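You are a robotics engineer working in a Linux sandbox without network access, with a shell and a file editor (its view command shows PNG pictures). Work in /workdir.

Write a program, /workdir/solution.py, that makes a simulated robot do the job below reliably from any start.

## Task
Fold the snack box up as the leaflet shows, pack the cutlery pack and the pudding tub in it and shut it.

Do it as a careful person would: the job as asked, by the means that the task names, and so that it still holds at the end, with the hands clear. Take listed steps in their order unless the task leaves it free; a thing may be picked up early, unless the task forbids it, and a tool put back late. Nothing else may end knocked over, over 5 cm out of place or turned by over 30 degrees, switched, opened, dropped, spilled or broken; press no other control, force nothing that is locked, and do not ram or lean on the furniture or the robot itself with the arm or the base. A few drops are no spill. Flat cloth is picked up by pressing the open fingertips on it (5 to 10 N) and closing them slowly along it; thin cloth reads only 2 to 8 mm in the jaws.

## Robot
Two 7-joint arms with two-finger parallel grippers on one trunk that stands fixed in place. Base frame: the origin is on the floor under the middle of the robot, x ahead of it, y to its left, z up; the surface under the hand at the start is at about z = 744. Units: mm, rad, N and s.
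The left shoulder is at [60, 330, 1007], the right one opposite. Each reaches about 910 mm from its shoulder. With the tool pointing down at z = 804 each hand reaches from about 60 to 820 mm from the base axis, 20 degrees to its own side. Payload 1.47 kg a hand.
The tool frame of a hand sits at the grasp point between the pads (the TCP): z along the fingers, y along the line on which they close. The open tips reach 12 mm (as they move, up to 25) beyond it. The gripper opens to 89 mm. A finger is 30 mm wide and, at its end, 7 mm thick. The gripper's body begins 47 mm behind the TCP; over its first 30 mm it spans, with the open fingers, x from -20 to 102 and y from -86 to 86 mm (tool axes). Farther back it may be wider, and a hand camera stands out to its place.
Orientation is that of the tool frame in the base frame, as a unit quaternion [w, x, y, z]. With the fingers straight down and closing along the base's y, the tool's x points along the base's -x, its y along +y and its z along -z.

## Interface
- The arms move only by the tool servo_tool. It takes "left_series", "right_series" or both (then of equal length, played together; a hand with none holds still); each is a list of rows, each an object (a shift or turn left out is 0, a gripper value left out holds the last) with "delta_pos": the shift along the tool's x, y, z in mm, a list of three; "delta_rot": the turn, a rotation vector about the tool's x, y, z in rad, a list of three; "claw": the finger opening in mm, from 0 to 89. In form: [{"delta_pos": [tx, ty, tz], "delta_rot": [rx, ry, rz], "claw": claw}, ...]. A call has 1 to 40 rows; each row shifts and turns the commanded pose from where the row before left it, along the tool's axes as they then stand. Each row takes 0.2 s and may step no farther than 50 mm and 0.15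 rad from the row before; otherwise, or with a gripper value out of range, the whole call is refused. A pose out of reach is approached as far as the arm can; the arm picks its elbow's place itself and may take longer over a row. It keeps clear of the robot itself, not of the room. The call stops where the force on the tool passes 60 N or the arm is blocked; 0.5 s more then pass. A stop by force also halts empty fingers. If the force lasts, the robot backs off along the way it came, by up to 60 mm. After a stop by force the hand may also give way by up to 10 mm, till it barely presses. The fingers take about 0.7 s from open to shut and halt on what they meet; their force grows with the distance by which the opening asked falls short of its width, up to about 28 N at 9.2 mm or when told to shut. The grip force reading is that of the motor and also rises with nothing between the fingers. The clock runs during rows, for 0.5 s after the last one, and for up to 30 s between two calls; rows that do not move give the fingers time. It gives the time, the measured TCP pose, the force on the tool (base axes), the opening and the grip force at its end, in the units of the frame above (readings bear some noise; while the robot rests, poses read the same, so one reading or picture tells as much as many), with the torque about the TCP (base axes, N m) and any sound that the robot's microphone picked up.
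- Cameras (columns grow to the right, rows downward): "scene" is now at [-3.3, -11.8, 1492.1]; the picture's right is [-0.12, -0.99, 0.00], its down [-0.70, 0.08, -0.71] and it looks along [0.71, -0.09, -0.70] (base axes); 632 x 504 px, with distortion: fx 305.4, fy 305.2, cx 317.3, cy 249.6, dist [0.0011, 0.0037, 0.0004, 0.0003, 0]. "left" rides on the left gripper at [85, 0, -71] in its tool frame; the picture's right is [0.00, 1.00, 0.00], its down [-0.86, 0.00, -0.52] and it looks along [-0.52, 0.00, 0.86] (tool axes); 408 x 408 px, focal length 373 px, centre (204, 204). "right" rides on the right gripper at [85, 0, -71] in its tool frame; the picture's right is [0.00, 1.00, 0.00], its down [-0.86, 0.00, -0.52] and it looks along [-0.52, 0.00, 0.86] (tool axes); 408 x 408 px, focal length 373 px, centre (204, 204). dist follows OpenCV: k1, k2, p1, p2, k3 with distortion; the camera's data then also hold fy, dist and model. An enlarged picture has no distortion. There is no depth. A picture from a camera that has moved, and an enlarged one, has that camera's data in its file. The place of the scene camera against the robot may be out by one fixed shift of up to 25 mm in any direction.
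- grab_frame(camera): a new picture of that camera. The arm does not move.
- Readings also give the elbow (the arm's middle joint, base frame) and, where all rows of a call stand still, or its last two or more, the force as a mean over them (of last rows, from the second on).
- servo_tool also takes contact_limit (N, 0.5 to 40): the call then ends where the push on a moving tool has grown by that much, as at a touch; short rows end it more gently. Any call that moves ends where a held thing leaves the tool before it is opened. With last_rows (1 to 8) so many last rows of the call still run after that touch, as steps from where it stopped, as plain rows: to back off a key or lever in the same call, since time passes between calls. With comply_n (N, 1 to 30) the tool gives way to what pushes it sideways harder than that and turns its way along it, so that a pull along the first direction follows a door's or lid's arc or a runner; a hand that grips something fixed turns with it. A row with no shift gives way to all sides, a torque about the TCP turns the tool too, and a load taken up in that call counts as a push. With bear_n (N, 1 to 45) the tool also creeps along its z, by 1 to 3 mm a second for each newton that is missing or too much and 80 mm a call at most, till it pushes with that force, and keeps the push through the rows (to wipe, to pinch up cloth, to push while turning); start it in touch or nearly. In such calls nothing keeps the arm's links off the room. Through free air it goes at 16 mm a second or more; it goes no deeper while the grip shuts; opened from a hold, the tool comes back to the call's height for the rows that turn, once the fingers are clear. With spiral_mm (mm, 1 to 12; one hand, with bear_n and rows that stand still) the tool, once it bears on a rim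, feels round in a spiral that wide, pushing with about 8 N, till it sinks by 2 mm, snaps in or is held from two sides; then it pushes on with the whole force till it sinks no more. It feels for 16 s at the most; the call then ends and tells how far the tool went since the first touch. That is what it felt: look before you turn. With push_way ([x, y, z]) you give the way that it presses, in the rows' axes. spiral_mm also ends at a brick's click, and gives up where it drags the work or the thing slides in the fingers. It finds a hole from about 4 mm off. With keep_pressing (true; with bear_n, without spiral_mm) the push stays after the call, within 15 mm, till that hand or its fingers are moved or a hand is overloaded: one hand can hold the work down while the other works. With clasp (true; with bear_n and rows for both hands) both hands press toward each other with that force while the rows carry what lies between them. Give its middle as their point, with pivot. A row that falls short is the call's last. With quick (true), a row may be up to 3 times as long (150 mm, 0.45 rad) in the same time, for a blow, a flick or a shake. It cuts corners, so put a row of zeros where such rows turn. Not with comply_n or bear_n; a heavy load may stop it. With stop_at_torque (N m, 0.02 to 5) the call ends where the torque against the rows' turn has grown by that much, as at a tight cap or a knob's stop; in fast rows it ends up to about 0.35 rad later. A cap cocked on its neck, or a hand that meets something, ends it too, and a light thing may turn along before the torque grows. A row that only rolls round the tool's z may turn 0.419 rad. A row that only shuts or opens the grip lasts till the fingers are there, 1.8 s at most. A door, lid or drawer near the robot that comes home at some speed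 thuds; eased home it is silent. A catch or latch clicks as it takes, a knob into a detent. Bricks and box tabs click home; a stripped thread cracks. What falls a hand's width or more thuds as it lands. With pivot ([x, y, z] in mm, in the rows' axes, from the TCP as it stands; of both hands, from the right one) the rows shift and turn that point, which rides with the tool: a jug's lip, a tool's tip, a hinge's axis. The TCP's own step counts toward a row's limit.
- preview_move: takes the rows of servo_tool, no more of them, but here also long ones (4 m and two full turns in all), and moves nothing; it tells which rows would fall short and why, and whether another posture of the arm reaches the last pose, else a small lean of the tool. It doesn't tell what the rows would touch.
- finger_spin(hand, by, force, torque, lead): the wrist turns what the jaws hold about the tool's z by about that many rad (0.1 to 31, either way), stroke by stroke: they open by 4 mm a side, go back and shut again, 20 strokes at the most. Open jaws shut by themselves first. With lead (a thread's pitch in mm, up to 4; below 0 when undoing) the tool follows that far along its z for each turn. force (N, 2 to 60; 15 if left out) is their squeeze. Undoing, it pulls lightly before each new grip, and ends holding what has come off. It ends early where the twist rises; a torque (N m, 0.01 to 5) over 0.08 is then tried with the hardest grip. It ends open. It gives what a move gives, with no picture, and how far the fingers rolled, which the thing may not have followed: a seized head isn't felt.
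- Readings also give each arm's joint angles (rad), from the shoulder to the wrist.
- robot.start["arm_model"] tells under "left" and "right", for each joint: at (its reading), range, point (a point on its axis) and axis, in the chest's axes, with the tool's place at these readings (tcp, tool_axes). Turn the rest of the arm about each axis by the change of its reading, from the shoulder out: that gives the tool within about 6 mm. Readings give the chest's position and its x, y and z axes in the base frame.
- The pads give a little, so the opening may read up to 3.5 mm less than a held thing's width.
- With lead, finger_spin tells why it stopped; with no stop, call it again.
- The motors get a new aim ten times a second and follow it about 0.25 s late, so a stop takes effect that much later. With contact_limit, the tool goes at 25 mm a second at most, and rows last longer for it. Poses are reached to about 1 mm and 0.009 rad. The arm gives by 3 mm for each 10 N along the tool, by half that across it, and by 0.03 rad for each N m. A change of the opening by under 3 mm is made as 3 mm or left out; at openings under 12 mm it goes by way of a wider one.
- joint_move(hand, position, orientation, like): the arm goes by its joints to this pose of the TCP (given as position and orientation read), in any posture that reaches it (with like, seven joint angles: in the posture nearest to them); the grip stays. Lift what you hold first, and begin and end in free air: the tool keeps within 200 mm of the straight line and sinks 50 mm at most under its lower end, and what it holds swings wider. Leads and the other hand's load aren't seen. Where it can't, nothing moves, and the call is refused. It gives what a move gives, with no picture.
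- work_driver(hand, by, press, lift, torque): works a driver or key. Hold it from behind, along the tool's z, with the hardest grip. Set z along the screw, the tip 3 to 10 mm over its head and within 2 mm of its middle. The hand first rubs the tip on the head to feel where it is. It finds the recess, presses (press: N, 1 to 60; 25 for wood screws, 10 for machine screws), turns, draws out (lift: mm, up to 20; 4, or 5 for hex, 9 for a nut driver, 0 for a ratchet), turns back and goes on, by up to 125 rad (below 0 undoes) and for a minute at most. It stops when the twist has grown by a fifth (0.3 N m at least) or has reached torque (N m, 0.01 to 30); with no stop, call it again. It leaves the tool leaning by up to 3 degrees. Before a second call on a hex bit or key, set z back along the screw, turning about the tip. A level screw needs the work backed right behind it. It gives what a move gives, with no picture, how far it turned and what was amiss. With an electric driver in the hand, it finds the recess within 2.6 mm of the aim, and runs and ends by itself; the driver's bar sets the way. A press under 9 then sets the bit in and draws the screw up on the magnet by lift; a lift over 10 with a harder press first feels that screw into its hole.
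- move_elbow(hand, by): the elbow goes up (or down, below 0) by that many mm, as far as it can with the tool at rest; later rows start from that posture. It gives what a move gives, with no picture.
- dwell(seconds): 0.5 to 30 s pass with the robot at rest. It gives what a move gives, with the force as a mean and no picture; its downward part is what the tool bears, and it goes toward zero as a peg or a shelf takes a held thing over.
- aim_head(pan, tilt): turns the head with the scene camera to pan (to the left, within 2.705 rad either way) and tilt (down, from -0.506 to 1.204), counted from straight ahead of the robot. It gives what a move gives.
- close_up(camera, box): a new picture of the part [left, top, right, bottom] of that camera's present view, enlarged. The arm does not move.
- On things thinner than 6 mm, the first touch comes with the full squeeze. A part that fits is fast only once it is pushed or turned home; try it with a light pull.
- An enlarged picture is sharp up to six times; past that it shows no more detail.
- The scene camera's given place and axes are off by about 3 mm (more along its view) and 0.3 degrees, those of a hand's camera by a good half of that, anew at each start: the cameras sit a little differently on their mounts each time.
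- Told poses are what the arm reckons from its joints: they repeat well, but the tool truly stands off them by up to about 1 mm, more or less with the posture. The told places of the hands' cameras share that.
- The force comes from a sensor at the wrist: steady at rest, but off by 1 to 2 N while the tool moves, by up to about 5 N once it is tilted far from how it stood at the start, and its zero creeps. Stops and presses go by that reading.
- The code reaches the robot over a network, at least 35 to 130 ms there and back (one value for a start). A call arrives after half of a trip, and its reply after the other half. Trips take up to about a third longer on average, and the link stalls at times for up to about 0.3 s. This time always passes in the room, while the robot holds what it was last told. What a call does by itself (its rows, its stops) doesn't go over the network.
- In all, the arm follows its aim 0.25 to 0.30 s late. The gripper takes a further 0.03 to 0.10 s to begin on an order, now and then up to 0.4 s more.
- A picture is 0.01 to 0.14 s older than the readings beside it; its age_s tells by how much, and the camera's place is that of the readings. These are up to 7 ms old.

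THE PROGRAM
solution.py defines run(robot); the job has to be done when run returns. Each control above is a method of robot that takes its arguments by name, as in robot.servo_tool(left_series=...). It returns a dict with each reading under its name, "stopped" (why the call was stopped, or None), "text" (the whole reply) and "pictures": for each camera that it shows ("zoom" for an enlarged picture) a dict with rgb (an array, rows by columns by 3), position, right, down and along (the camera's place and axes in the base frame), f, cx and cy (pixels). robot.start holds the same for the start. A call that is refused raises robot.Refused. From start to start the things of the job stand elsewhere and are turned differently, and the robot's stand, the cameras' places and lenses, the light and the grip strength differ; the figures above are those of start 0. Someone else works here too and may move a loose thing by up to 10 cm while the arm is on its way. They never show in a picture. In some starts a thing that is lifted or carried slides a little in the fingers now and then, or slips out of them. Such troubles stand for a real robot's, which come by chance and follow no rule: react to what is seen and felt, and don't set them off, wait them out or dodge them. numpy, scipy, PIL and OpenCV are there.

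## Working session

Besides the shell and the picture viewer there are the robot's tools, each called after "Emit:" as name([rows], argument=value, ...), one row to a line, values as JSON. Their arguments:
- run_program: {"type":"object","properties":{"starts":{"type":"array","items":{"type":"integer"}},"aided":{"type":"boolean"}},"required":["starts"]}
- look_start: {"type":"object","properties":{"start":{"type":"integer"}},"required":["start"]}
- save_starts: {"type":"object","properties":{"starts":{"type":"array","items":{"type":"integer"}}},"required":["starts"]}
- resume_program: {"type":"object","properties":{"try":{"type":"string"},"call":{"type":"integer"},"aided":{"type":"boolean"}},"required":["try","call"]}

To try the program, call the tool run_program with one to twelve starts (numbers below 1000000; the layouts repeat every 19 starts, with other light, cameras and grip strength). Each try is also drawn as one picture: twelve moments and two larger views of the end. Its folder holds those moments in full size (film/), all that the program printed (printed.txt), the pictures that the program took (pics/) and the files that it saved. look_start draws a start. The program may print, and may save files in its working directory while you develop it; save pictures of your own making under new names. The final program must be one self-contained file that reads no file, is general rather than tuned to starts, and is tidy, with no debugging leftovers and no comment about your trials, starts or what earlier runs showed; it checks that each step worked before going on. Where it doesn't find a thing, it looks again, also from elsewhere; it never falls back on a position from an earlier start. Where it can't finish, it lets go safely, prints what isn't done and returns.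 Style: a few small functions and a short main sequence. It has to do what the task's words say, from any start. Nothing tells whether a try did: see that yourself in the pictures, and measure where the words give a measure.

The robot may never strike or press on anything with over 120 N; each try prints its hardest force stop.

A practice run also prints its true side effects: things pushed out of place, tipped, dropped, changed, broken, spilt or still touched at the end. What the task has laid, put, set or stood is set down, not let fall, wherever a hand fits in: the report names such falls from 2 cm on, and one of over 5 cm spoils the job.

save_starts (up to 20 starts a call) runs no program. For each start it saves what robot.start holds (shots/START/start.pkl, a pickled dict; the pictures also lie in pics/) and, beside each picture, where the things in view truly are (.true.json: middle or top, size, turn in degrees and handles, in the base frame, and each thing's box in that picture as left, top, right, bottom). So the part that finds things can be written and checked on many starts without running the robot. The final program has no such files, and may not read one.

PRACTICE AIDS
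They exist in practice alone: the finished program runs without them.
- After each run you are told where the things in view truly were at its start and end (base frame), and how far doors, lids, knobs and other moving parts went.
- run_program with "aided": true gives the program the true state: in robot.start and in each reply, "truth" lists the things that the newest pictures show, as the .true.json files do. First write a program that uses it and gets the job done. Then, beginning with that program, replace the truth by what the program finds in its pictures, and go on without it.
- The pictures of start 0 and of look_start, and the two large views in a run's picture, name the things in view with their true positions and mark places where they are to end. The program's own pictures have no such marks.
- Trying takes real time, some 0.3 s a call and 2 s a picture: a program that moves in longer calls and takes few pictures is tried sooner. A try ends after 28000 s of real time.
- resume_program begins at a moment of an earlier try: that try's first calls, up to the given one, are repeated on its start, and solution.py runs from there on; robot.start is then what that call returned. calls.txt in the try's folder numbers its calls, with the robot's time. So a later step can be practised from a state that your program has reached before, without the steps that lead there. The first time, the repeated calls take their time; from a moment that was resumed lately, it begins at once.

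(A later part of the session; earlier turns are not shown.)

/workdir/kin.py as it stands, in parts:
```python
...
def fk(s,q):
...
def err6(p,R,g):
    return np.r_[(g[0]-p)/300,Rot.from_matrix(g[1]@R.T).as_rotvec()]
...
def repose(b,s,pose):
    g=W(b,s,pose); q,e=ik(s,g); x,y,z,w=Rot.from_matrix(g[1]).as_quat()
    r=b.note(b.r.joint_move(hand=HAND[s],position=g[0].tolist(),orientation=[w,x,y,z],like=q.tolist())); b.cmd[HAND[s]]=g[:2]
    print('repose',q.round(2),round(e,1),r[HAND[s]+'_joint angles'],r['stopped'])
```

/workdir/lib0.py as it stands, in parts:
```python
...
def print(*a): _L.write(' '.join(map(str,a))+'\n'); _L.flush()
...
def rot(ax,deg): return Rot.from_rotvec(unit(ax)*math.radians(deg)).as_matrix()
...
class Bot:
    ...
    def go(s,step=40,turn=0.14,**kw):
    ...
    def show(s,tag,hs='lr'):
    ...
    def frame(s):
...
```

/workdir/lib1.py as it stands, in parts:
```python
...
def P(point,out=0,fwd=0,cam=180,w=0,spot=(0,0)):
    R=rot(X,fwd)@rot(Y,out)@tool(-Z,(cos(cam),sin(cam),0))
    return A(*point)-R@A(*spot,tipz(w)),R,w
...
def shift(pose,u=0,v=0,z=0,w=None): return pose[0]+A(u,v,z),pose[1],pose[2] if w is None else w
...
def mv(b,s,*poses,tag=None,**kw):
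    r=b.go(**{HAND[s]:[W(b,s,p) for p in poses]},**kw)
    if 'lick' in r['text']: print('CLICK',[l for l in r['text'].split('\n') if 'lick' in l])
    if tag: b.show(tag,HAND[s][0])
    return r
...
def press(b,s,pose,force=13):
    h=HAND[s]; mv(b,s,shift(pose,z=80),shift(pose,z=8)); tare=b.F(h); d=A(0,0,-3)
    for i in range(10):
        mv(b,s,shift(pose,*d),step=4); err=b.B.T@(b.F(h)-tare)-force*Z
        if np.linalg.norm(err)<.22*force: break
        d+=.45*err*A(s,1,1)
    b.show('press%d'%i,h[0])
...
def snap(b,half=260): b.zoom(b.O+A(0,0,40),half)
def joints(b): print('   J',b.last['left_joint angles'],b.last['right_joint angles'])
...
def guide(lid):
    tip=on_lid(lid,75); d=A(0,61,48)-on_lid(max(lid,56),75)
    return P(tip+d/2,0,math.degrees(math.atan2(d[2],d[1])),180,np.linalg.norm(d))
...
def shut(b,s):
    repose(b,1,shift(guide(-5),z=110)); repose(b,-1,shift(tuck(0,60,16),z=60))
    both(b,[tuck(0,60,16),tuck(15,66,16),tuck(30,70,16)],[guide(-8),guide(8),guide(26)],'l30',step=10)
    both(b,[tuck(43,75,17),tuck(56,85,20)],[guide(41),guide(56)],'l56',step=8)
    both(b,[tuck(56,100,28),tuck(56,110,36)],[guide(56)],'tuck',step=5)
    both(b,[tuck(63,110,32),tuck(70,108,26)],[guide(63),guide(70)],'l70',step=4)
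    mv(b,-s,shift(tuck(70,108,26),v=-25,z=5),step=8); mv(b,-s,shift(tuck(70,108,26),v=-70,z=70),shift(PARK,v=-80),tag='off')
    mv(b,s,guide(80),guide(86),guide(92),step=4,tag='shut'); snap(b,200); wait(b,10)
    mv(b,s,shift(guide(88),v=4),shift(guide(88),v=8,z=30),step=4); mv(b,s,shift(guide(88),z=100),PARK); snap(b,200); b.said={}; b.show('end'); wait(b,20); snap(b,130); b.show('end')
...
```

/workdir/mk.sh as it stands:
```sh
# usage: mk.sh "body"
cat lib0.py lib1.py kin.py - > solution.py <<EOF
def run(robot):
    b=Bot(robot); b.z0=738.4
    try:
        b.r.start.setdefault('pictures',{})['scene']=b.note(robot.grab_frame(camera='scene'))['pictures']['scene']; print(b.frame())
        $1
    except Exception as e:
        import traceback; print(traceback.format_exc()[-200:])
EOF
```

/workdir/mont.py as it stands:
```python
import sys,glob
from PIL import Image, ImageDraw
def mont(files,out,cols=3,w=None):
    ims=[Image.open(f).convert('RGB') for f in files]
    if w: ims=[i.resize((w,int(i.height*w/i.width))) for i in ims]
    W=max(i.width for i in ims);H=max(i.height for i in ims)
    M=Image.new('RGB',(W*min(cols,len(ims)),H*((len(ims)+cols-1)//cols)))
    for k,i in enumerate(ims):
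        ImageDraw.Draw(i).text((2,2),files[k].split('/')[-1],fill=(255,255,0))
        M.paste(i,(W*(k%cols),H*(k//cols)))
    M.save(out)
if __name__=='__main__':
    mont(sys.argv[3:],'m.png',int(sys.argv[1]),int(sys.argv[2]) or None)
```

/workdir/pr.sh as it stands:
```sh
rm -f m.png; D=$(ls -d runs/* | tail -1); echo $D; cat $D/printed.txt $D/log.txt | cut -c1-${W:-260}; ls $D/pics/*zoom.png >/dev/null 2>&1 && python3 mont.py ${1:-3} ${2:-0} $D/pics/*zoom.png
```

Emit:
resume_program(try="036_start10", call=218, aided=true)

```text
start 10: the program ran to its end; ended at 488 s after 2 calls; force stops 0; side effects: none; picture: runs/044_start10/film.png
truly, at the start (base frame, mm): snack box middle [490.0, -201.0, 739.0], turned -92.0 degrees; cutlery pack middle [656.0, 57.0, 755.0], turned 11.0 degrees; snack box inside top [494.0, -201.0, 740.0], turned -92.0 degrees; pudding tub middle [751.0, 156.0, 764.0], turned -77.0 degrees; snack box right outer wall middle [484.0, -333.0, 739.0], turned to -0.0 degrees (shut 90.0, open 0.0); snack box right back ear middle [572.0, -329.0, 739.0], turned to 0.0 degrees (shut 90.0, open 0.0); snack box right wall top middle [483.0, -366.0, 739.0], turned to -0.0 degrees (shut 90.0, open 0.0); snack box back wall middle [579.0, -205.0, 739.0], turned to -0.0 degrees (shut 90.0, open 0.0); snack box right inner wall middle [481.0, -399.0, 739.0], turned to 0.0 degrees (shut 90.0, open 0.0); snack box right front ear middle [397.0, -321.0, 739.0], turned to -0.0 degrees (shut 90.0, open 0.0); snack box right lid wing middle [664.0, -324.0, 739.0], turned to 0.0 degrees (shut 90.0, open 0.0); snack box front wall middle [401.0, -197.0, 739.0], turned to 0.0 degrees (shut 90.0, open 0.0); snack box lid middle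 [668.0, -209.0, 739.0], turned to 0.0 degrees (shut 90.0, open 0.0); snack box left inner wall middle [498.0, -3.0, 739.0], turned to 0.0 degrees (shut 90.0, open 0.0); snack box left back ear middle [583.0, -80.0, 739.0], turned to 0.0 degrees (shut 90.0, open 0.0); snack box left outer wall middle [496.0, -69.0, 739.0], turned to -0.0 degrees (shut 90.0, open 0.0)
truly, at the end (base frame, mm): snack box middle [490.0, -195.0, 739.0], turned -94.0 degrees; cutlery pack middle [528.0, -198.0, 749.0], turned -95.0 degrees; snack box inside top [494.0, -196.0, 740.0], turned -94.0 degrees; pudding tub middle [485.0, -195.0, 758.0], turned -66.0 degrees; snack box left lid wing middle [535.0, -108.0, 861.0], turned to 95.0 degrees (shut 90.0, open 0.0); snack box left wall top middle [497.0, -97.0, 802.0], turned to 79.5 degrees (shut 90.0, open 0.0); snack box left outer wall middle [498.0, -94.0, 770.0], turned to 89.6 degrees (shut 90.0, open 0.0); snack box left inner wall middle [497.0, -100.0, 771.0], turned to 99.7 degrees (shut 90.0, open 0.0); snack box left front ear middle [463.0, -94.0, 770.0], turned to 89.5 degrees (shut 90.0, open 0.0); snack box tuck flap middle [530.0, -198.0, 931.0], turned to 60.0 degrees (shut 90.0, open 0.0); snack box lid middle [552.0, -200.0, 858.0], turned to -0.9 degrees (shut 90.0, open 0.0); snack box right wall top middle [483.0, -294.0, 801.0], turned to 82.3 degrees (shut 90.0, open 0.0); snack box right lid wing middle [522.0, -288.0, 861.0], turned to 94.5 degrees (shut 90.0, open 0.0); snack box right front ear middle [449.0, -291.0, 770.0], turned to 89.5 degrees (shut 90.0, open 0.0); snack box back wall middle [549.0, -200.0, 770.0], turned to 88.8 degrees (shut 90.0, open 0.0); white kitchen board middle [681.0,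 104.0, 742.0], turned -77.0 degrees
truly, parts that move: snack box right outer wall turns from 90 (shut) to 0 (open) degrees: -0 at the start, -0 to -0 on the way, -0 at the end; snack box right back ear turns from 90 (shut) to 0 (open) degrees: 0 at the start, 0 to 0 on the way, 0 at the end; snack box right wall top turns from 90 (shut) to 0 (open) degrees: -0 at the start, -0 to 82.3 on the way, 82.3 at the end; snack box back wall turns from 90 (shut) to 0 (open) degrees: -0 at the start, -0 to 88.8 on the way, 88.8 at the end; snack box right inner wall turns from 90 (shut) to 0 (open) degrees: 0 at the start, 0 to 0 on the way, 0 at the end; snack box right front ear turns from 90 (shut) to 0 (open) degrees: -0 at the start, -0 to 89.5 on the way, 89.5 at the end; snack box right lid wing turns from 90 (shut) to 0 (open) degrees: 0 at the start, 0 to 94.5 on the way, 94.5 at the end; snack box front wall turns from 90 (shut) to 0 (open) degrees: 0 at the start, 0 to 0 on the way, 0 at the end
```

```bash
cd /workdir && W=190 sh pr.sh 4 400
```

```text
runs/044_start10
(array([ 490.3, -195.3,  738.4]), -94.43)
 68, in call
           ~~~~~~~~~~~~^^
Refused: it found no way there; nothing moved
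```

```bash
cd /workdir && python3 - <<'E'
s=open('/workdir/lib1.py').read()
s=s.replace("repose(b,1,shift(guide(-5),z=110)); repose","repose(b,1,shift(guide(20),u=220,v=20,z=20)); repose")
s=s.replace("[guide(-8),guide(8),guide(26)],'l30',step=10)","[shift(guide(20),u=220,v=20,z=20)],'l30',step=10); mv(b,1,shift(guide(20),v=10,z=10),guide(26)); joints(b)")
open('/workdir/lib1.py','w').write(s)
E
sh mk.sh "shut(b,1)"
```

```text
(no output)
```

Emit:
resume_program(try="036_start10", call=218, aided=true)

```text
start 10: the program ran to its end; ended at 550 s after 22 calls; force stops 0; side effects: none; picture: runs/045_start10/film.png
truly, at the start (base frame, mm): snack box middle [490.0, -201.0, 739.0], turned -92.0 degrees; cutlery pack middle [656.0, 57.0, 755.0], turned 11.0 degrees; snack box inside top [494.0, -201.0, 740.0], turned -92.0 degrees; pudding tub middle [751.0, 156.0, 764.0], turned -77.0 degrees; snack box right outer wall middle [484.0, -333.0, 739.0], turned to -0.0 degrees (shut 90.0, open 0.0); snack box right back ear middle [572.0, -329.0, 739.0], turned to 0.0 degrees (shut 90.0, open 0.0); snack box right wall top middle [483.0, -366.0, 739.0], turned to -0.0 degrees (shut 90.0, open 0.0); snack box back wall middle [579.0, -205.0, 739.0], turned to -0.0 degrees (shut 90.0, open 0.0); snack box right inner wall middle [481.0, -399.0, 739.0], turned to 0.0 degrees (shut 90.0, open 0.0); snack box right front ear middle [397.0, -321.0, 739.0], turned to -0.0 degrees (shut 90.0, open 0.0); snack box right lid wing middle [664.0, -324.0, 739.0], turned to 0.0 degrees (shut 90.0, open 0.0); snack box front wall middle [401.0, -197.0, 739.0], turned to 0.0 degrees (shut 90.0, open 0.0); snack box lid middle [668.0, -209.0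, 739.0], turned to 0.0 degrees (shut 90.0, open 0.0); snack box left inner wall middle [498.0, -3.0, 739.0], turned to 0.0 degrees (shut 90.0, open 0.0); snack box left back ear middle [583.0, -80.0, 739.0], turned to 0.0 degrees (shut 90.0, open 0.0); snack box left outer wall middle [496.0, -69.0, 739.0], turned to -0.0 degrees (shut 90.0, open 0.0)
truly, at the end (base frame, mm): snack box middle [453.0, -75.0, 739.0], turned -105.0 degrees; cutlery pack middle [490.0, -89.0, 749.0], turned -105.0 degrees; snack box inside top [456.0, -76.0, 740.0], turned -105.0 degrees; pudding tub middle [447.0, -80.0, 758.0], turned -77.0 degrees; snack box left lid wing middle [505.0, 5.0, 859.0], turned to 94.7 degrees (shut 90.0, open 0.0); snack box tuck flap middle [478.0, -81.0, 927.0], turned to 63.0 degrees (shut 90.0, open 0.0); snack box left wall top middle [477.0, 21.0, 802.0], turned to 79.7 degrees (shut 90.0, open 0.0); snack box left inner wall middle [477.0, 18.0, 771.0], turned to 99.6 degrees (shut 90.0, open 0.0); snack box left outer wall middle [478.0, 23.0, 770.0], turned to 89.6 degrees (shut 90.0, open 0.0); snack box lid middle [505.0, -88.0, 858.0], turned to 1.5 degrees (shut 90.0, open 0.0); snack box front wall middle [394.0, -60.0, 770.0], turned to 87.0 degrees (shut 90.0, open 0.0); snack box right lid wing middle [460.0, -170.0, 859.0], turned to 94.6 degrees (shut 90.0, open 0.0); snack box back wall middle [509.0, -89.0, 770.0], turned to 91.2 degrees (shut 90.0, open 0.0); snack box right wall top middle [428.0, -170.0, 801.0], turned to 88.1 degrees (shut 90.0, open 0.0); snack box right front ear middle [395.0, -162.0, 770.0], turned to 89.5 degrees (shut 90.0, open 0.0); snack box right inner wall middle [428.0, -168.0, 771.0], turned to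 91.2 degrees (shut 90.0, open 0.0)
truly, parts that move: snack box right outer wall turns from 90 (shut) to 0 (open) degrees: -0 at the start, -0 to 89.6 on the way, 89.6 at the end; snack box right back ear turns from 90 (shut) to 0 (open) degrees: 0 at the start, 0 to 89.5 on the way, 89.5 at the end; snack box right wall top turns from 90 (shut) to 0 (open) degrees: -0 at the start, -0 to 88.1 on the way, 88.1 at the end; snack box back wall turns from 90 (shut) to 0 (open) degrees: -0 at the start, -0 to 91.2 on the way, 91.2 at the end; snack box right inner wall turns from 90 (shut) to 0 (open) degrees: 0 at the start, 0 to 97 on the way, 91.2 at the end; snack box right front ear turns from 90 (shut) to 0 (open) degrees: -0 at the start, -0 to 89.5 on the way, 89.5 at the end; snack box right lid wing turns from 90 (shut) to 0 (open) degrees: 0 at the start, 0 to 94.9 on the way, 94.6 at the end; snack box front wall turns from 90 (shut) to 0 (open) degrees: 0 at the start, 0 to 87 on the way, 87 at the end
```

```bash
cd /workdir && W=190 sh pr.sh 4 400
```

```text
runs/045_start10
(array([ 490.3, -195.3,  738.4]), -94.43)
repose [-0.14  0.98 -0.02  0.87 -0.04  2.02 -1.66] 0.0 [-0.136, 0.981, -0.031, 0.862, -0.037, 2.025, -1.658] None
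repose [ 0.88  0.43 -0.02  1.56 -0.05  0.6  -0.83] 0.0 [0.888, 0.429, -0.031, 1.56, -0.045, 0.6, -0.836] None
l30 |l F-0.7,0.0,1.2 |r F-0.1,-0.0,0.4 w86.0 | BW=91 FW=85 LFE=90 LIW=100 LLW=95 LWT=80 RBE=90 RIW=97 RLW=94 ROW=90 RWT=82 TF=64 box 33,6,1 -104 0
   J [1.251, 0.405, -0.339, 1.902, -0.463, 0.29, -0.342] [0.122, 0.941, 0.091, 1.011, 0.117, 1.899, -1.293]
l56 |l F-0.5,-0.0,1.2 |r F0.5,0.4,0.4 w86.0 | L=4 RFE=90 box -106,-18,1 -90 0
tuck |l F-0.6,0.3,1.1 |r F0.2,0.5,0.4 w86.0 |  box -106,-18,1 -90 0
l70 |l F-0.8,0.1,1.3 |r F0.5,0.4,0.8 w82.8 |  box -108,-30,1 -96 0
off |l F-1.2,-0.2,0.1 |  box -108,-31,1 -96 0
  SOUND heard: click, click ['stopped', 'text', 't', 'chest position', 'chest axes', 'head pan, tilt', 'heard', 'truth', 'pictures']
CLICK ['heard: click, click']
shut |r F-0.6,1.0,3.2 w79.2 heard:click, click | RIW=91 RWT=88 box -117,-47,1 -105 0
end |l F-1.1,-0.5,0.0 |r F0.3,0.3,0.2 | BW=91 FW=87 LIW=100 LLW=95 LOW=90 LWT=80 RFE=90 RIW=91 RLW=95 RWT=88 TF=63 box -117,-46,1 -105 0
end |l F-0.8,-0.5,0.2 |r F0.3,0.4,0.5 |  box -117,-46,1 -105 0
```

```bash
cd /workdir && cat > top.py <<'E'
import pickle,json,glob,numpy as np,cv2
ims=[]
for s in range(19):
    d=pickle.load(open(f'shots/{s}/start.pkl','rb')); c=d['pictures']['scene']
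    T=json.load(open(sorted(glob.glob(f'shots/{s}/pics/*scene*.true.json'))[0])); T=T if isinstance(T,list) else T['things']
    z=[t for t in T if t['name']=='snack box'][0]['centre'][2]
    k=4.4; xs=np.arange(1150,50,-k); ys=np.arange(600,-900,-k); Xs,Ys=np.meshgrid(xs,ys,indexing='ij')
    D=np.stack([Xs,Ys,0*Xs+z],-1)-c['position']; a=D@c['along']
    im=cv2.remap(c['rgb'],(D@c['right']/a*c['f']+c['cx']).astype('f'),(D@c['down']/a*c['f']+c['cy']).astype('f'),cv2.INTER_LINEAR)
    im=np.clip(im*1.4,0,255).astype('u1')
    px=lambda x,y:(int((600-y)/k),int((1150-x)/k))
    cv2.drawMarker(im,px(490,-150),(255,0,0),0,10); cv2.drawMarker(im,px(490,0),(255,255,0),0,6)
    cv2.putText(im,str(s),(4,16),0,.6,(255,255,0),2); ims.append(im)
ims.append(0*ims[0])
cv2.imwrite('m.png',np.vstack([np.hstack(ims[i:i+5]) for i in range(0,20,5)])[...,::-1])
E
python3 top.py
```

```text
(no output)
```

View /workdir/m.png

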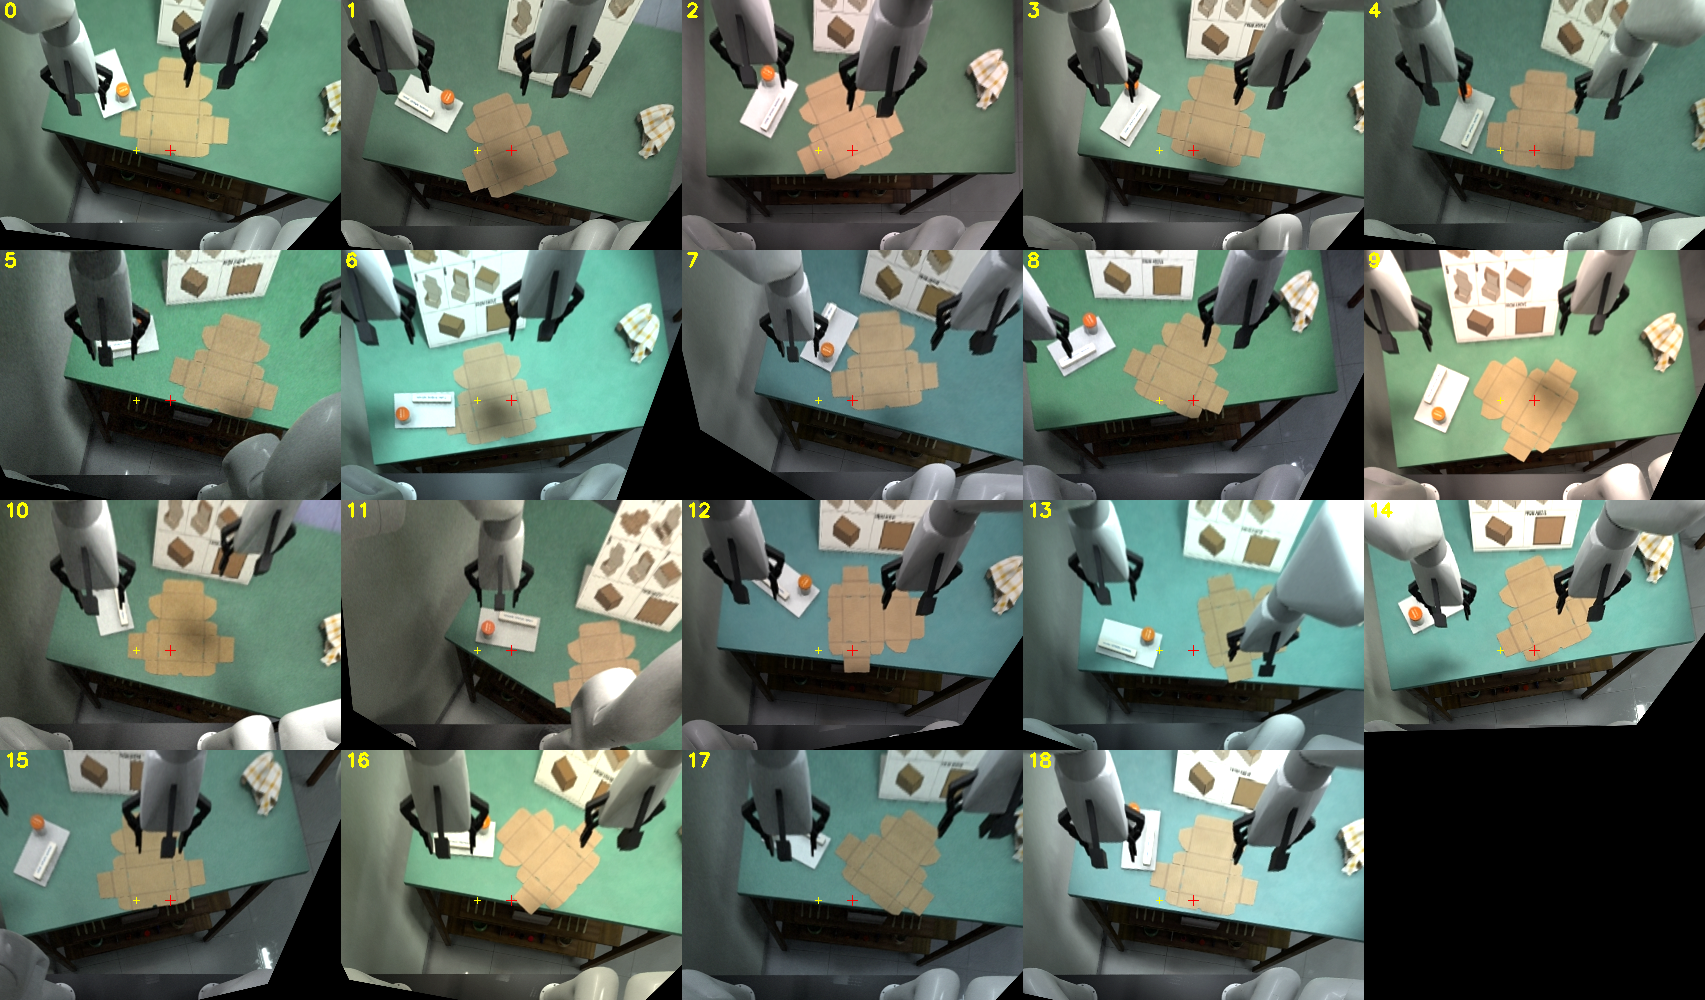

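```bash
cd /workdir && cat lib0.py lib1.py kin.py - > solution.py <<'E'
def run(robot):
    b=Bot(robot); b.z0=b.T['snack box']['centre'][2]-.75
    try:
        print(b.frame())
        for dx,dy,da,F in((-30,-20,0,6),(0,0,45,6),(0,0,40,10),(-30,0,0,4)):
            g=P((0,35,1.5),0,0,180,80)
            if dx==-30 and dy: repose(b,1,shift(g,z=150))
            press(b,1,g,F); p,R=b.cmd['right']; path=[(p+A(dx,dy,0)*t,rot(Z,da*t)@R,80) for t in(.5,1)]
            b.go(right=path,step=10,turn=.07); b.show('drag','r'); b.go(right=(path[1][0]+A(0,0,60),path[1][1],86)); snap(b); b.frame(); print(b.frame(),b.B.T@(path[1][0]-b.O))
    except Exception as e:
        import traceback; print(traceback.format_exc()[-200:])
E
cat > fitc.py <<'E'
import json,glob,math,numpy as np
from scipy.spatial.transform import Rotation as Rot
A=lambda *a: np.array(a,float)
exec(open('kin.py').read())
L=[json.loads(l) for f in sorted(glob.glob('runs/03[0256]*/jlog.txt')) for l in open(f)]
L=[l for l in L if not l[5] and np.abs(A(*l[1])-l[2]).max()>.15]
print(len(L))
R_=[]
for h,q0,q1,rows,dt,_ in L:
    s=1 if h=='right' else -1; q=A(*q0); p,R,_,_=fk(s,q)
    for r in rows:
        for k in range(2):
            g=(p+R@A(*r['delta_pos'])*(k+1)/2,R@Rot.from_rotvec(A(*r['delta_rot'])*(k+1)/2).as_matrix())
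            for i in range(3):
                a,B,J,_=fk(s,q); q=q+J.T@np.linalg.solve(J@J.T+1e-4*np.eye(6),err6(a,B,g))
        p,R=g
    e=fk(s,A(*q1))[3][3]-fk(s,q)[3][3]
    R_.append((np.abs(q-q1).max(),h[0],len(rows),np.round(q0,1),np.round(q1,1),(A(*q1)-q).round(1),e.round()))
print(np.percentile([r[0] for r in R_],[25,50,75,90,100]).round(2))
for r in sorted(R_,key=lambda r:-r[0])[:10]: print(*r[1:])
E
python3 fitc.py
```

```text
79
[0.01 0.02 0.02 0.06 2.39]
r 23 [-0.5  0.3  0.2  2.   1.   1.4 -2.3] [-2.   2.1  1.2  2.5 -0.8  0.5 -3.1] [-1.4  1.6  1.   0.1 -2.4 -1.2  1.7] [-218. -141. -391.]
r 17 [-0.4  0.4  0.1  2.   0.7  1.1 -3. ] [-1.3  0.3  1.4  2.6  0.8  0.1 -2.5] [-1.   0.2  1.   0.1 -0.5 -0.2  0.3] [  2. -80. -12.]
r 9 [-1.3  0.3  1.4  2.6  0.8  0.1 -2.5] [-2.   0.5  1.8  2.5  0.2  0.5 -2.7] [ 0.1  0.1 -0.1  0.  -0.2 -0.   0.2] [ -6. -33. -14.]
l 6 [ 0.6  0.5  0.4  2.1  0.8  0.1 -1.7] [-0.   0.8  1.   2.1  1.3 -0.1 -2.4] [ 0.  -0.  -0.  -0.   0.1  0.  -0.1] [-5. -7.  5.]
r 5 [-1.3  0.2  1.2  2.7  0.3  0.1 -0.3] [-0.6  0.1  0.5  2.7 -0.4  0.1  0.4] [ 0.  -0.  -0.  -0.   0.1 -0.  -0.1] [-1.  3.  0.]
l 6 [ 0.7  0.2  0.1  2.2  0.7  0.4 -1.5] [ 0.6  0.5  0.4  2.1  0.8  0.1 -1.7] [-0.1  0.   0.1  0.  -0.1 -0.   0.1] [ 7.  7. -1.]
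r 5 [-0.6 -0.1 -0.1  2.3  0.6  1.1 -1. ] [-0.7  0.5 -0.   2.2  0.9  1.1 -1.4] [-0.1 -0.   0.1  0.  -0.  -0.   0. ] [-5. -5.  0.]
l 4 [-0.   0.9  1.   2.1  0.6  0.  -1.7] [ 0.4  0.7  0.6  2.   0.6  0.2 -1.5] [ 0.  -0.  -0.  -0.   0.1  0.  -0. ] [-4. -4.  2.]
r 6 [-0.5  0.1  0.6  2.7 -0.5  0.1  0.6] [-0.4 -0.5 -0.1  2.7  0.5  0.9 -0.7] [ 0.1 -0.  -0.1  0.  -0.  -0.   0. ] [-6. -7. -1.]
l 7 [ 0.4  0.7  0.6  2.   0.6  0.2 -1.5] [ 0.1  0.1  0.4  2.1  0.5  0.8 -1.4] [-0.1 -0.   0.   0.   0.  -0.  -0. ] [-2.  2.  1.]
```

Emit:
run_program(starts=[12], aided=true)

```text
start 12: the program ran to its end; ended at 37 s after 27 calls; force stops 0; side effects: none; picture: runs/046_start12/film.png
truly, at the start (base frame, mm): snack box middle [617.0, -158.0, 746.0], turned -179.0 degrees; cutlery pack middle [749.0, 197.0, 762.0], turned -130.0 degrees; snack box inside top [617.0, -162.0, 747.0], turned -179.0 degrees; pudding tub middle [736.0, 60.0, 771.0], turned 142.0 degrees; snack box right inner wall middle [419.0, -161.0, 746.0], turned to -0.0 degrees (shut 90.0, open 0.0); snack box right wall top middle [451.0, -160.0, 746.0], turned to -0.0 degrees (shut 90.0, open 0.0); snack box right outer wall middle [485.0, -160.0, 746.0], turned to -0.0 degrees (shut 90.0, open 0.0); snack box right back ear middle [493.0, -248.0, 746.0], turned to 0.0 degrees (shut 90.0, open 0.0); snack box right lid wing middle [503.0, -339.0, 746.0], turned to 0.0 degrees (shut 90.0, open 0.0); snack box right front ear middle [491.0, -72.0, 746.0], turned to -0.0 degrees (shut 90.0, open 0.0); snack box back wall middle [618.0, -248.0, 746.0], turned to -0.0 degrees (shut 90.0, open 0.0); snack box lid middle [619.0, -336.0, 746.0], turned to 0.0 degrees (shut 90.0, open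 0.0); snack box front wall middle [616.0, -69.0, 746.0], turned to 0.0 degrees (shut 90.0, open 0.0); snack box tuck flap middle [620.0, -421.0, 746.0], turned to -0.0 degrees (shut 90.0, open 0.0); snack box left back ear middle [742.0, -245.0, 746.0], turned to 0.0 degrees (shut 90.0, open 0.0)
truly, at the end (base frame, mm): snack box middle [561.0, -178.0, 746.0], turned -176.0 degrees; cutlery pack middle [749.0, 197.0, 762.0], turned -130.0 degrees; snack box inside top [562.0, -182.0, 747.0], turned -176.0 degrees; pudding tub middle [736.0, 60.0, 771.0], turned 142.0 degrees; snack box back wall middle [567.0, -267.0, 746.0], turned to -0.0 degrees (shut 90.0, open 0.0); snack box front wall middle [555.0, -89.0, 746.0], turned to 0.0 degrees (shut 90.0, open 0.0); snack box right back ear middle [443.0, -274.0, 746.0], turned to 0.0 degrees (shut 90.0, open 0.0); snack box right outer wall middle [430.0, -187.0, 746.0], turned to 0.0 degrees (shut 90.0, open 0.0); snack box left outer wall middle [693.0, -169.0, 746.0], turned to 0.0 degrees (shut 90.0, open 0.0); snack box lid middle [573.0, -355.0, 746.0], turned to 0.0 degrees (shut 90.0, open 0.0); snack box right wall top middle [396.0, -189.0, 746.0], turned to -0.0 degrees (shut 90.0, open 0.0); snack box right front ear middle [431.0, -98.0, 746.0], turned to 0.0 degrees (shut 90.0, open 0.0); snack box left wall top middle [726.0, -167.0, 746.0], turned to 0.0 degrees (shut 90.0, open 0.0); snack box left front ear middle [680.0, -82.0, 746.0], turned to 0.0 degrees (shut 90.0, open 0.0); snack box right lid wing middle [458.0, -365.0, 746.0], turned to 0.0 degrees (shut 90.0, open 0.0); snack box left lid wing middle [689.0, -349.0, 746.0], turned to 0.0 degrees (shut 90.0, open 0.0)
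truly, parts that move: snack box right inner wall turns from 90 (shut) to 0 (open) degrees: -0 at the start, -0 to -0 on the way, -0 at the end; snack box right wall top turns from 90 (shut) to 0 (open) degrees: -0 at the start, -0 to -0 on the way, -0 at the end; snack box right outer wall turns from 90 (shut) to 0 (open) degrees: -0 at the start, -0 to -0 on the way, 0 at the end; snack box right back ear turns from 90 (shut) to 0 (open) degrees: 0 at the start, 0 to 0 on the way, 0 at the end; snack box right lid wing turns from 90 (shut) to 0 (open) degrees: 0 at the start, 0 to 0 on the way, 0 at the end; snack box right front ear turns from 90 (shut) to 0 (open) degrees: -0 at the start, -0 to -0 on the way, 0 at the end; snack box back wall turns from 90 (shut) to 0 (open) degrees: -0 at the start, -0 to -0 on the way, -0 at the end; snack box lid turns from 90 (shut) to 0 (open) degrees: 0 at the start, 0 to 0 on the way, 0 at the end
```

```bash
cd /workdir && W=190 sh pr.sh 4 400
```

```text
runs/046_start12
(array([ 616.7, -158.4,  745.2]), -179.41)
repose [ 0.24  0.39  0.    1.68 -0.    1.06  0.23] 0.0 [0.244, 0.393, -0.007, 1.686, 0.005, 1.061, 0.225] None
press1 |r e-2.3,-0.5,4.2 F0.5,0.2,5.6 w80.9 |  box -1,-0,1 -179 0
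drag |r e-2.2,-1.3,4.1 F-1.0,-1.0,5.2 w80.9 |  box 27,15,1 -179 0
(array([ 588.6, -174.4,  745.2]), -179.16) [ 2.91297451 39.22777762 13.90626677]
press1 |r e-1.7,-0.5,3.4 F0.4,0.5,6.3 w80.3 |  box -1,-0,1 -179 0
drag |r e-1.6,-0.6,3.5 F0.2,-0.6,6.3 w80.3 |  box 3,3,1 -177 0
(array([ 585.6, -177.6,  745.2]), -176.7) [-0.95908274 31.91642678 14.71626677]
press0 |r e-1.9,-0.8,4.7 F1.7,0.1,8.6 w78.0 |  box -1,-0,1 -177 0
STOP stopped in row 3 (right hand): the held thing left the tool; the commanded pose is now the
drag |r F0.9,0.5,2.6 w79.3 |  box -0,0,1 -176 0
(array([ 585.7, -178. ,  745.2]), -176.09) [ 0.48509254 34.56071607 14.13126677]
press4 |r F0.6,-0.5,4.2 w80.1 |  box -2,-1,1 -176 0
drag |r e-2.0,-0.3,1.6 F-0.9,0.2,5.4 w80.1 |  box 24,-2,1 -176 0
(array([ 561.3, -177.9,  745.2]), -176.1) [ 4.8573497  34.94688515 16.87626677]
```

```bash
cd /workdir && ls && cat lib0.py && cat mk.sh && cat pr.sh
```

```text
fitc.py
kin.py
lib0.py
lib1.py
lib1_old.py
m.png
m0.png
m1.png
main.py
mk.sh
mont.py
pics
pr.sh
rect.py
runs
shots
solution.py
start0
top.py
import json, math, numpy as np
from scipy.spatial.transform import Rotation as Rot
_L=open('log.txt','w')
def print(*a): _L.write(' '.join(map(str,a))+'\n'); _L.flush()
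A=lambda *a: np.array(a,float)
def unit(v): v=np.asarray(v,float); return v/np.linalg.norm(v)
def rot(ax,deg): return Rot.from_rotvec(unit(ax)*math.radians(deg)).as_matrix()
X,Y,Z=np.eye(3)
def tool(z,x):
    z=unit(z); x=unit(np.asarray(x,float)-z*np.dot(x,z)); return np.stack([x,np.cross(z,x),z],1)
DOWN=tool(-Z,-X)
def tipz(w): return math.sqrt(55**2-(w/2-9)**2)-29.8
def split(R,h):
    ax=np.cross(-Z,R[:,2]); n=np.linalg.norm(ax)
    sw=ax/n*math.atan2(n,-R[2,2]) if n>1e-9 else 0*ax
    x=Rot.from_rotvec(-sw).apply(R[:,0]); mid=math.radians(45 if h=='right' else -50)
    return A(sw[0],sw[1],(math.atan2(x[1],x[0])-mid+math.pi)%(2*math.pi)-math.pi+mid)
def join(a): return Rot.from_rotvec([a[0],a[1],0]).as_matrix()@tool(-Z,(math.cos(a[2]),math.sin(a[2]),0))
class Bot:
    def __init__(s,robot):
        s.r=robot; s.last=robot.start; s.cmd={}; s.T={}; s.said={}; s.note(robot.start)
        for h in('left','right'): s.sync(h)
    def note(s,r):
        if 'left_position' in r: s.last=r
        for l in r.get('text','').split('\n'):
            if any(k in l.lower() for k in('sound','hear','click','thud','microph')): print('  SOUND',l[:150],[k for k in r if not k.startswith(('left','right'))])
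        for t in r.get('truth',[]): s.T[t['name'].replace('snack box ','')]=t
        s.cur={t['name'].replace('snack box ',''):t for t in r.get('truth',[])}
        if hasattr(s,'B'):
            for n,g in(('back',1),('front',-1)):
                for sd in('left','right'):
                    t=s.cur.get(f'{sd} {n} ear')
                    if t and n+' wall' not in s.cur:
                        a=s.B.T@t['axis']; a=a*np.sign(a[2]) if abs(a[2])>.02 else A(0,g,0)
                        s.T[n+' wall']=s.cur[n+' wall']={'now':math.degrees(math.atan2(a[2],g*a[1]))}
        return r
    def pose(s,h):
        q=s.last[h+'_orientation']; return A(*s.last[h+'_position']),Rot.from_quat(q[1:]+q[:1]).as_matrix()
    def sync(s,h): s.cmd[h]=s.pose(h)
    def F(s,h): return A(*s.last[h+'_wrist_force'])
    def go(s,step=40,turn=0.14,**kw):
        paths={h:kw.pop(h) for h in('left','right') if h in kw}
        paths={h:(p if isinstance(p,list) else [p]) for h,p in paths.items()}
        rows={h:[] for h in paths}
        for k in range(max(map(len,paths.values()))):
            goal={h:p[min(k,len(p)-1)] for h,p in paths.items()}
            n=1; ends={}
            for h,g in goal.items():
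                p,R=s.cmd[h]; a,c=split(R,h),split(g[1],h); ends[h]=(a,c)
                n=max(n,math.ceil(np.linalg.norm(g[0]-p)/step),math.ceil(max(Rot.from_matrix(join(a+(c-a)*t).T@join(a+(c-a)*(t+.1))).magnitude() for t in(0,.45,.9))*10/turn))
            for h,g in goal.items():
                p,R=s.cmd[h]; dp=(g[0]-p)/n; a,c=ends[h]
                for i in range(n):
                    R2=join(a+(c-a)*(i+1)/n)
                    row={'delta_pos':(R.T@dp).tolist(),'delta_rot':Rot.from_matrix(R.T@R2).as_rotvec().tolist()}
                    if len(g)>2: row['claw']=g[2]
                    rows[h].append(row); R=R2
                s.cmd[h]=(g[0],g[1])
        N=len(next(iter(rows.values())))
        for i in range(0,N,40):
            q0=s.last
            r=s.note(s.r.servo_tool(**{h+'_series':v[i:i+40] for h,v in rows.items()},**kw))
            with open('jlog.txt','a') as f:
                for h,v in rows.items(): f.write(json.dumps([h,q0[h+'_joint angles'],r[h+'_joint angles'],v[i:i+40],r['t']-q0['t'],r['stopped']])+'\n')
            if r['stopped']:
                print('STOP',r['stopped'][:90])
                for h in s.cmd: s.sync(h)
                break
        for h in paths:
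            p,R=s.pose(h)
            if np.linalg.norm(p-s.cmd[h][0])>28 or Rot.from_matrix(R.T@s.cmd[h][1]).magnitude()>0.1:
                s.show('SHORT'); print([l for l in r['text'].split('\n') if 'joint' in l or not l.startswith(('left_','right_','chest','head'))]); raise RuntimeError('short')
        return r
    def show(s,tag,hs='lr'):
        o=tag; B=getattr(s,'B',np.eye(3)); f=lambda v:','.join('%.1f'%x for x in v)
        for h in('left','right'):
            e=B.T@(s.pose(h)[0]-s.cmd[h][0]); w=s.last[h+'_gripper_width']
            if h[0] in hs: o+=f" |{h[0]}"+(f" e{f(e)}" if np.linalg.norm(e)>2.5 else '')+f" F{f(B.T@s.F(h))}"+(f" w{w}" if w else '')
        for k in s.last:
            if 'sound' in k or 'hear' in k: o+=f' {k}:{s.last[k]}'
        o+=' | '+' '.join(''.join(w[0] for w in n.split()).upper()+'=%.0f'%t['now'] for n,t in sorted(s.cur.items()) if abs(t.get('now',0)-s.said.get(n,0))>1.9 and not s.said.update({n:t['now']}))
        t=s.cur.get('snack box')
        if t and hasattr(s,'O'): o+=' box %s %d %d'%(','.join('%.0f'%x for x in B.T@(t['centre']-s.O)),t['yaw'],t['tilt'])
        print(o)
    def zoom(s,P,half=60,cam='scene'):
        c=s.r.start['pictures'].get(cam) if cam=='scene' else None
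        if c is None: c=s.r.grab_frame(camera=cam)['pictures'][cam]; 
        if cam=='scene': s.r.start['pictures'][cam]=c
        d=P-c['position']; z=d@c['along']; x=d@c['right']/z*c['f']+c['cx']; y=d@c['down']/z*c['f']+c['cy']
        H,W=c['rgb'].shape[:2]; a=half/z*c['f']; b=a*H/W
        return s.note(s.r.close_up(camera=cam,box=[int(max(0,x-a)),int(max(0,y-b)),int(min(W,x+a)),int(min(H,y+b))]))
    def frame(s):
        K={'front wall':(0,-58.5),'back wall':(0,58.5),'left outer wall':(-100.85,0),'right outer wall':(100.85,0)}
        a=[(0,0)];w=[s.cur['snack box']['centre'][:2]]
        for n,k in K.items():
            if 'pivot' in s.cur.get(n,{}): a.append(k); w.append(s.cur[n]['pivot'][:2])
        for sd,g in(('left',-1),('right',1)):
            if abs(s.cur.get(sd+' outer wall',{'now':9})['now'])<2:
                for n,u in((' wall top',162.85),(' inner wall',167.7)):
                    if sd+n in s.cur: a.append((g*u,0)); w.append(s.cur[sd+n]['pivot'][:2])
        a=np.array(a)@[1,1j]; w=np.array(w)@[1,1j]
        e=np.sum((w-w.mean())*np.conj(a-a.mean())); e/=abs(e); o=w.mean()-e*a.mean()
        s.O=A(o.real,o.imag,s.z0); s.B=rot(Z,math.degrees(np.angle(e)))
        return s.O.round(1),round(math.degrees(np.angle(e)),2)
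    def at(s,p,R,w,pt=None):
        R=s.B@R; pt=A(0,0,tipz(w)) if pt is None else pt
        return (s.O+s.B@A(*p)-R@pt,R,w)
# usage: mk.sh "body"
cat lib0.py lib1.py kin.py - > solution.py <<EOF
def run(robot):
    b=Bot(robot); b.z0=738.4
    try:
        b.r.start.setdefault('pictures',{})['scene']=b.note(robot.grab_frame(camera='scene'))['pictures']['scene']; print(b.frame())
        $1
    except Exception as e:
        import traceback; print(traceback.format_exc()[-200:])
EOF
rm -f m.png; D=$(ls -d runs/* | tail -1); echo $D; cat $D/printed.txt $D/log.txt | cut -c1-${W:-260}; ls $D/pics/*zoom.png >/dev/null 2>&1 && python3 mont.py ${1:-3} ${2:-0} $D/pics/*zoom.png
```

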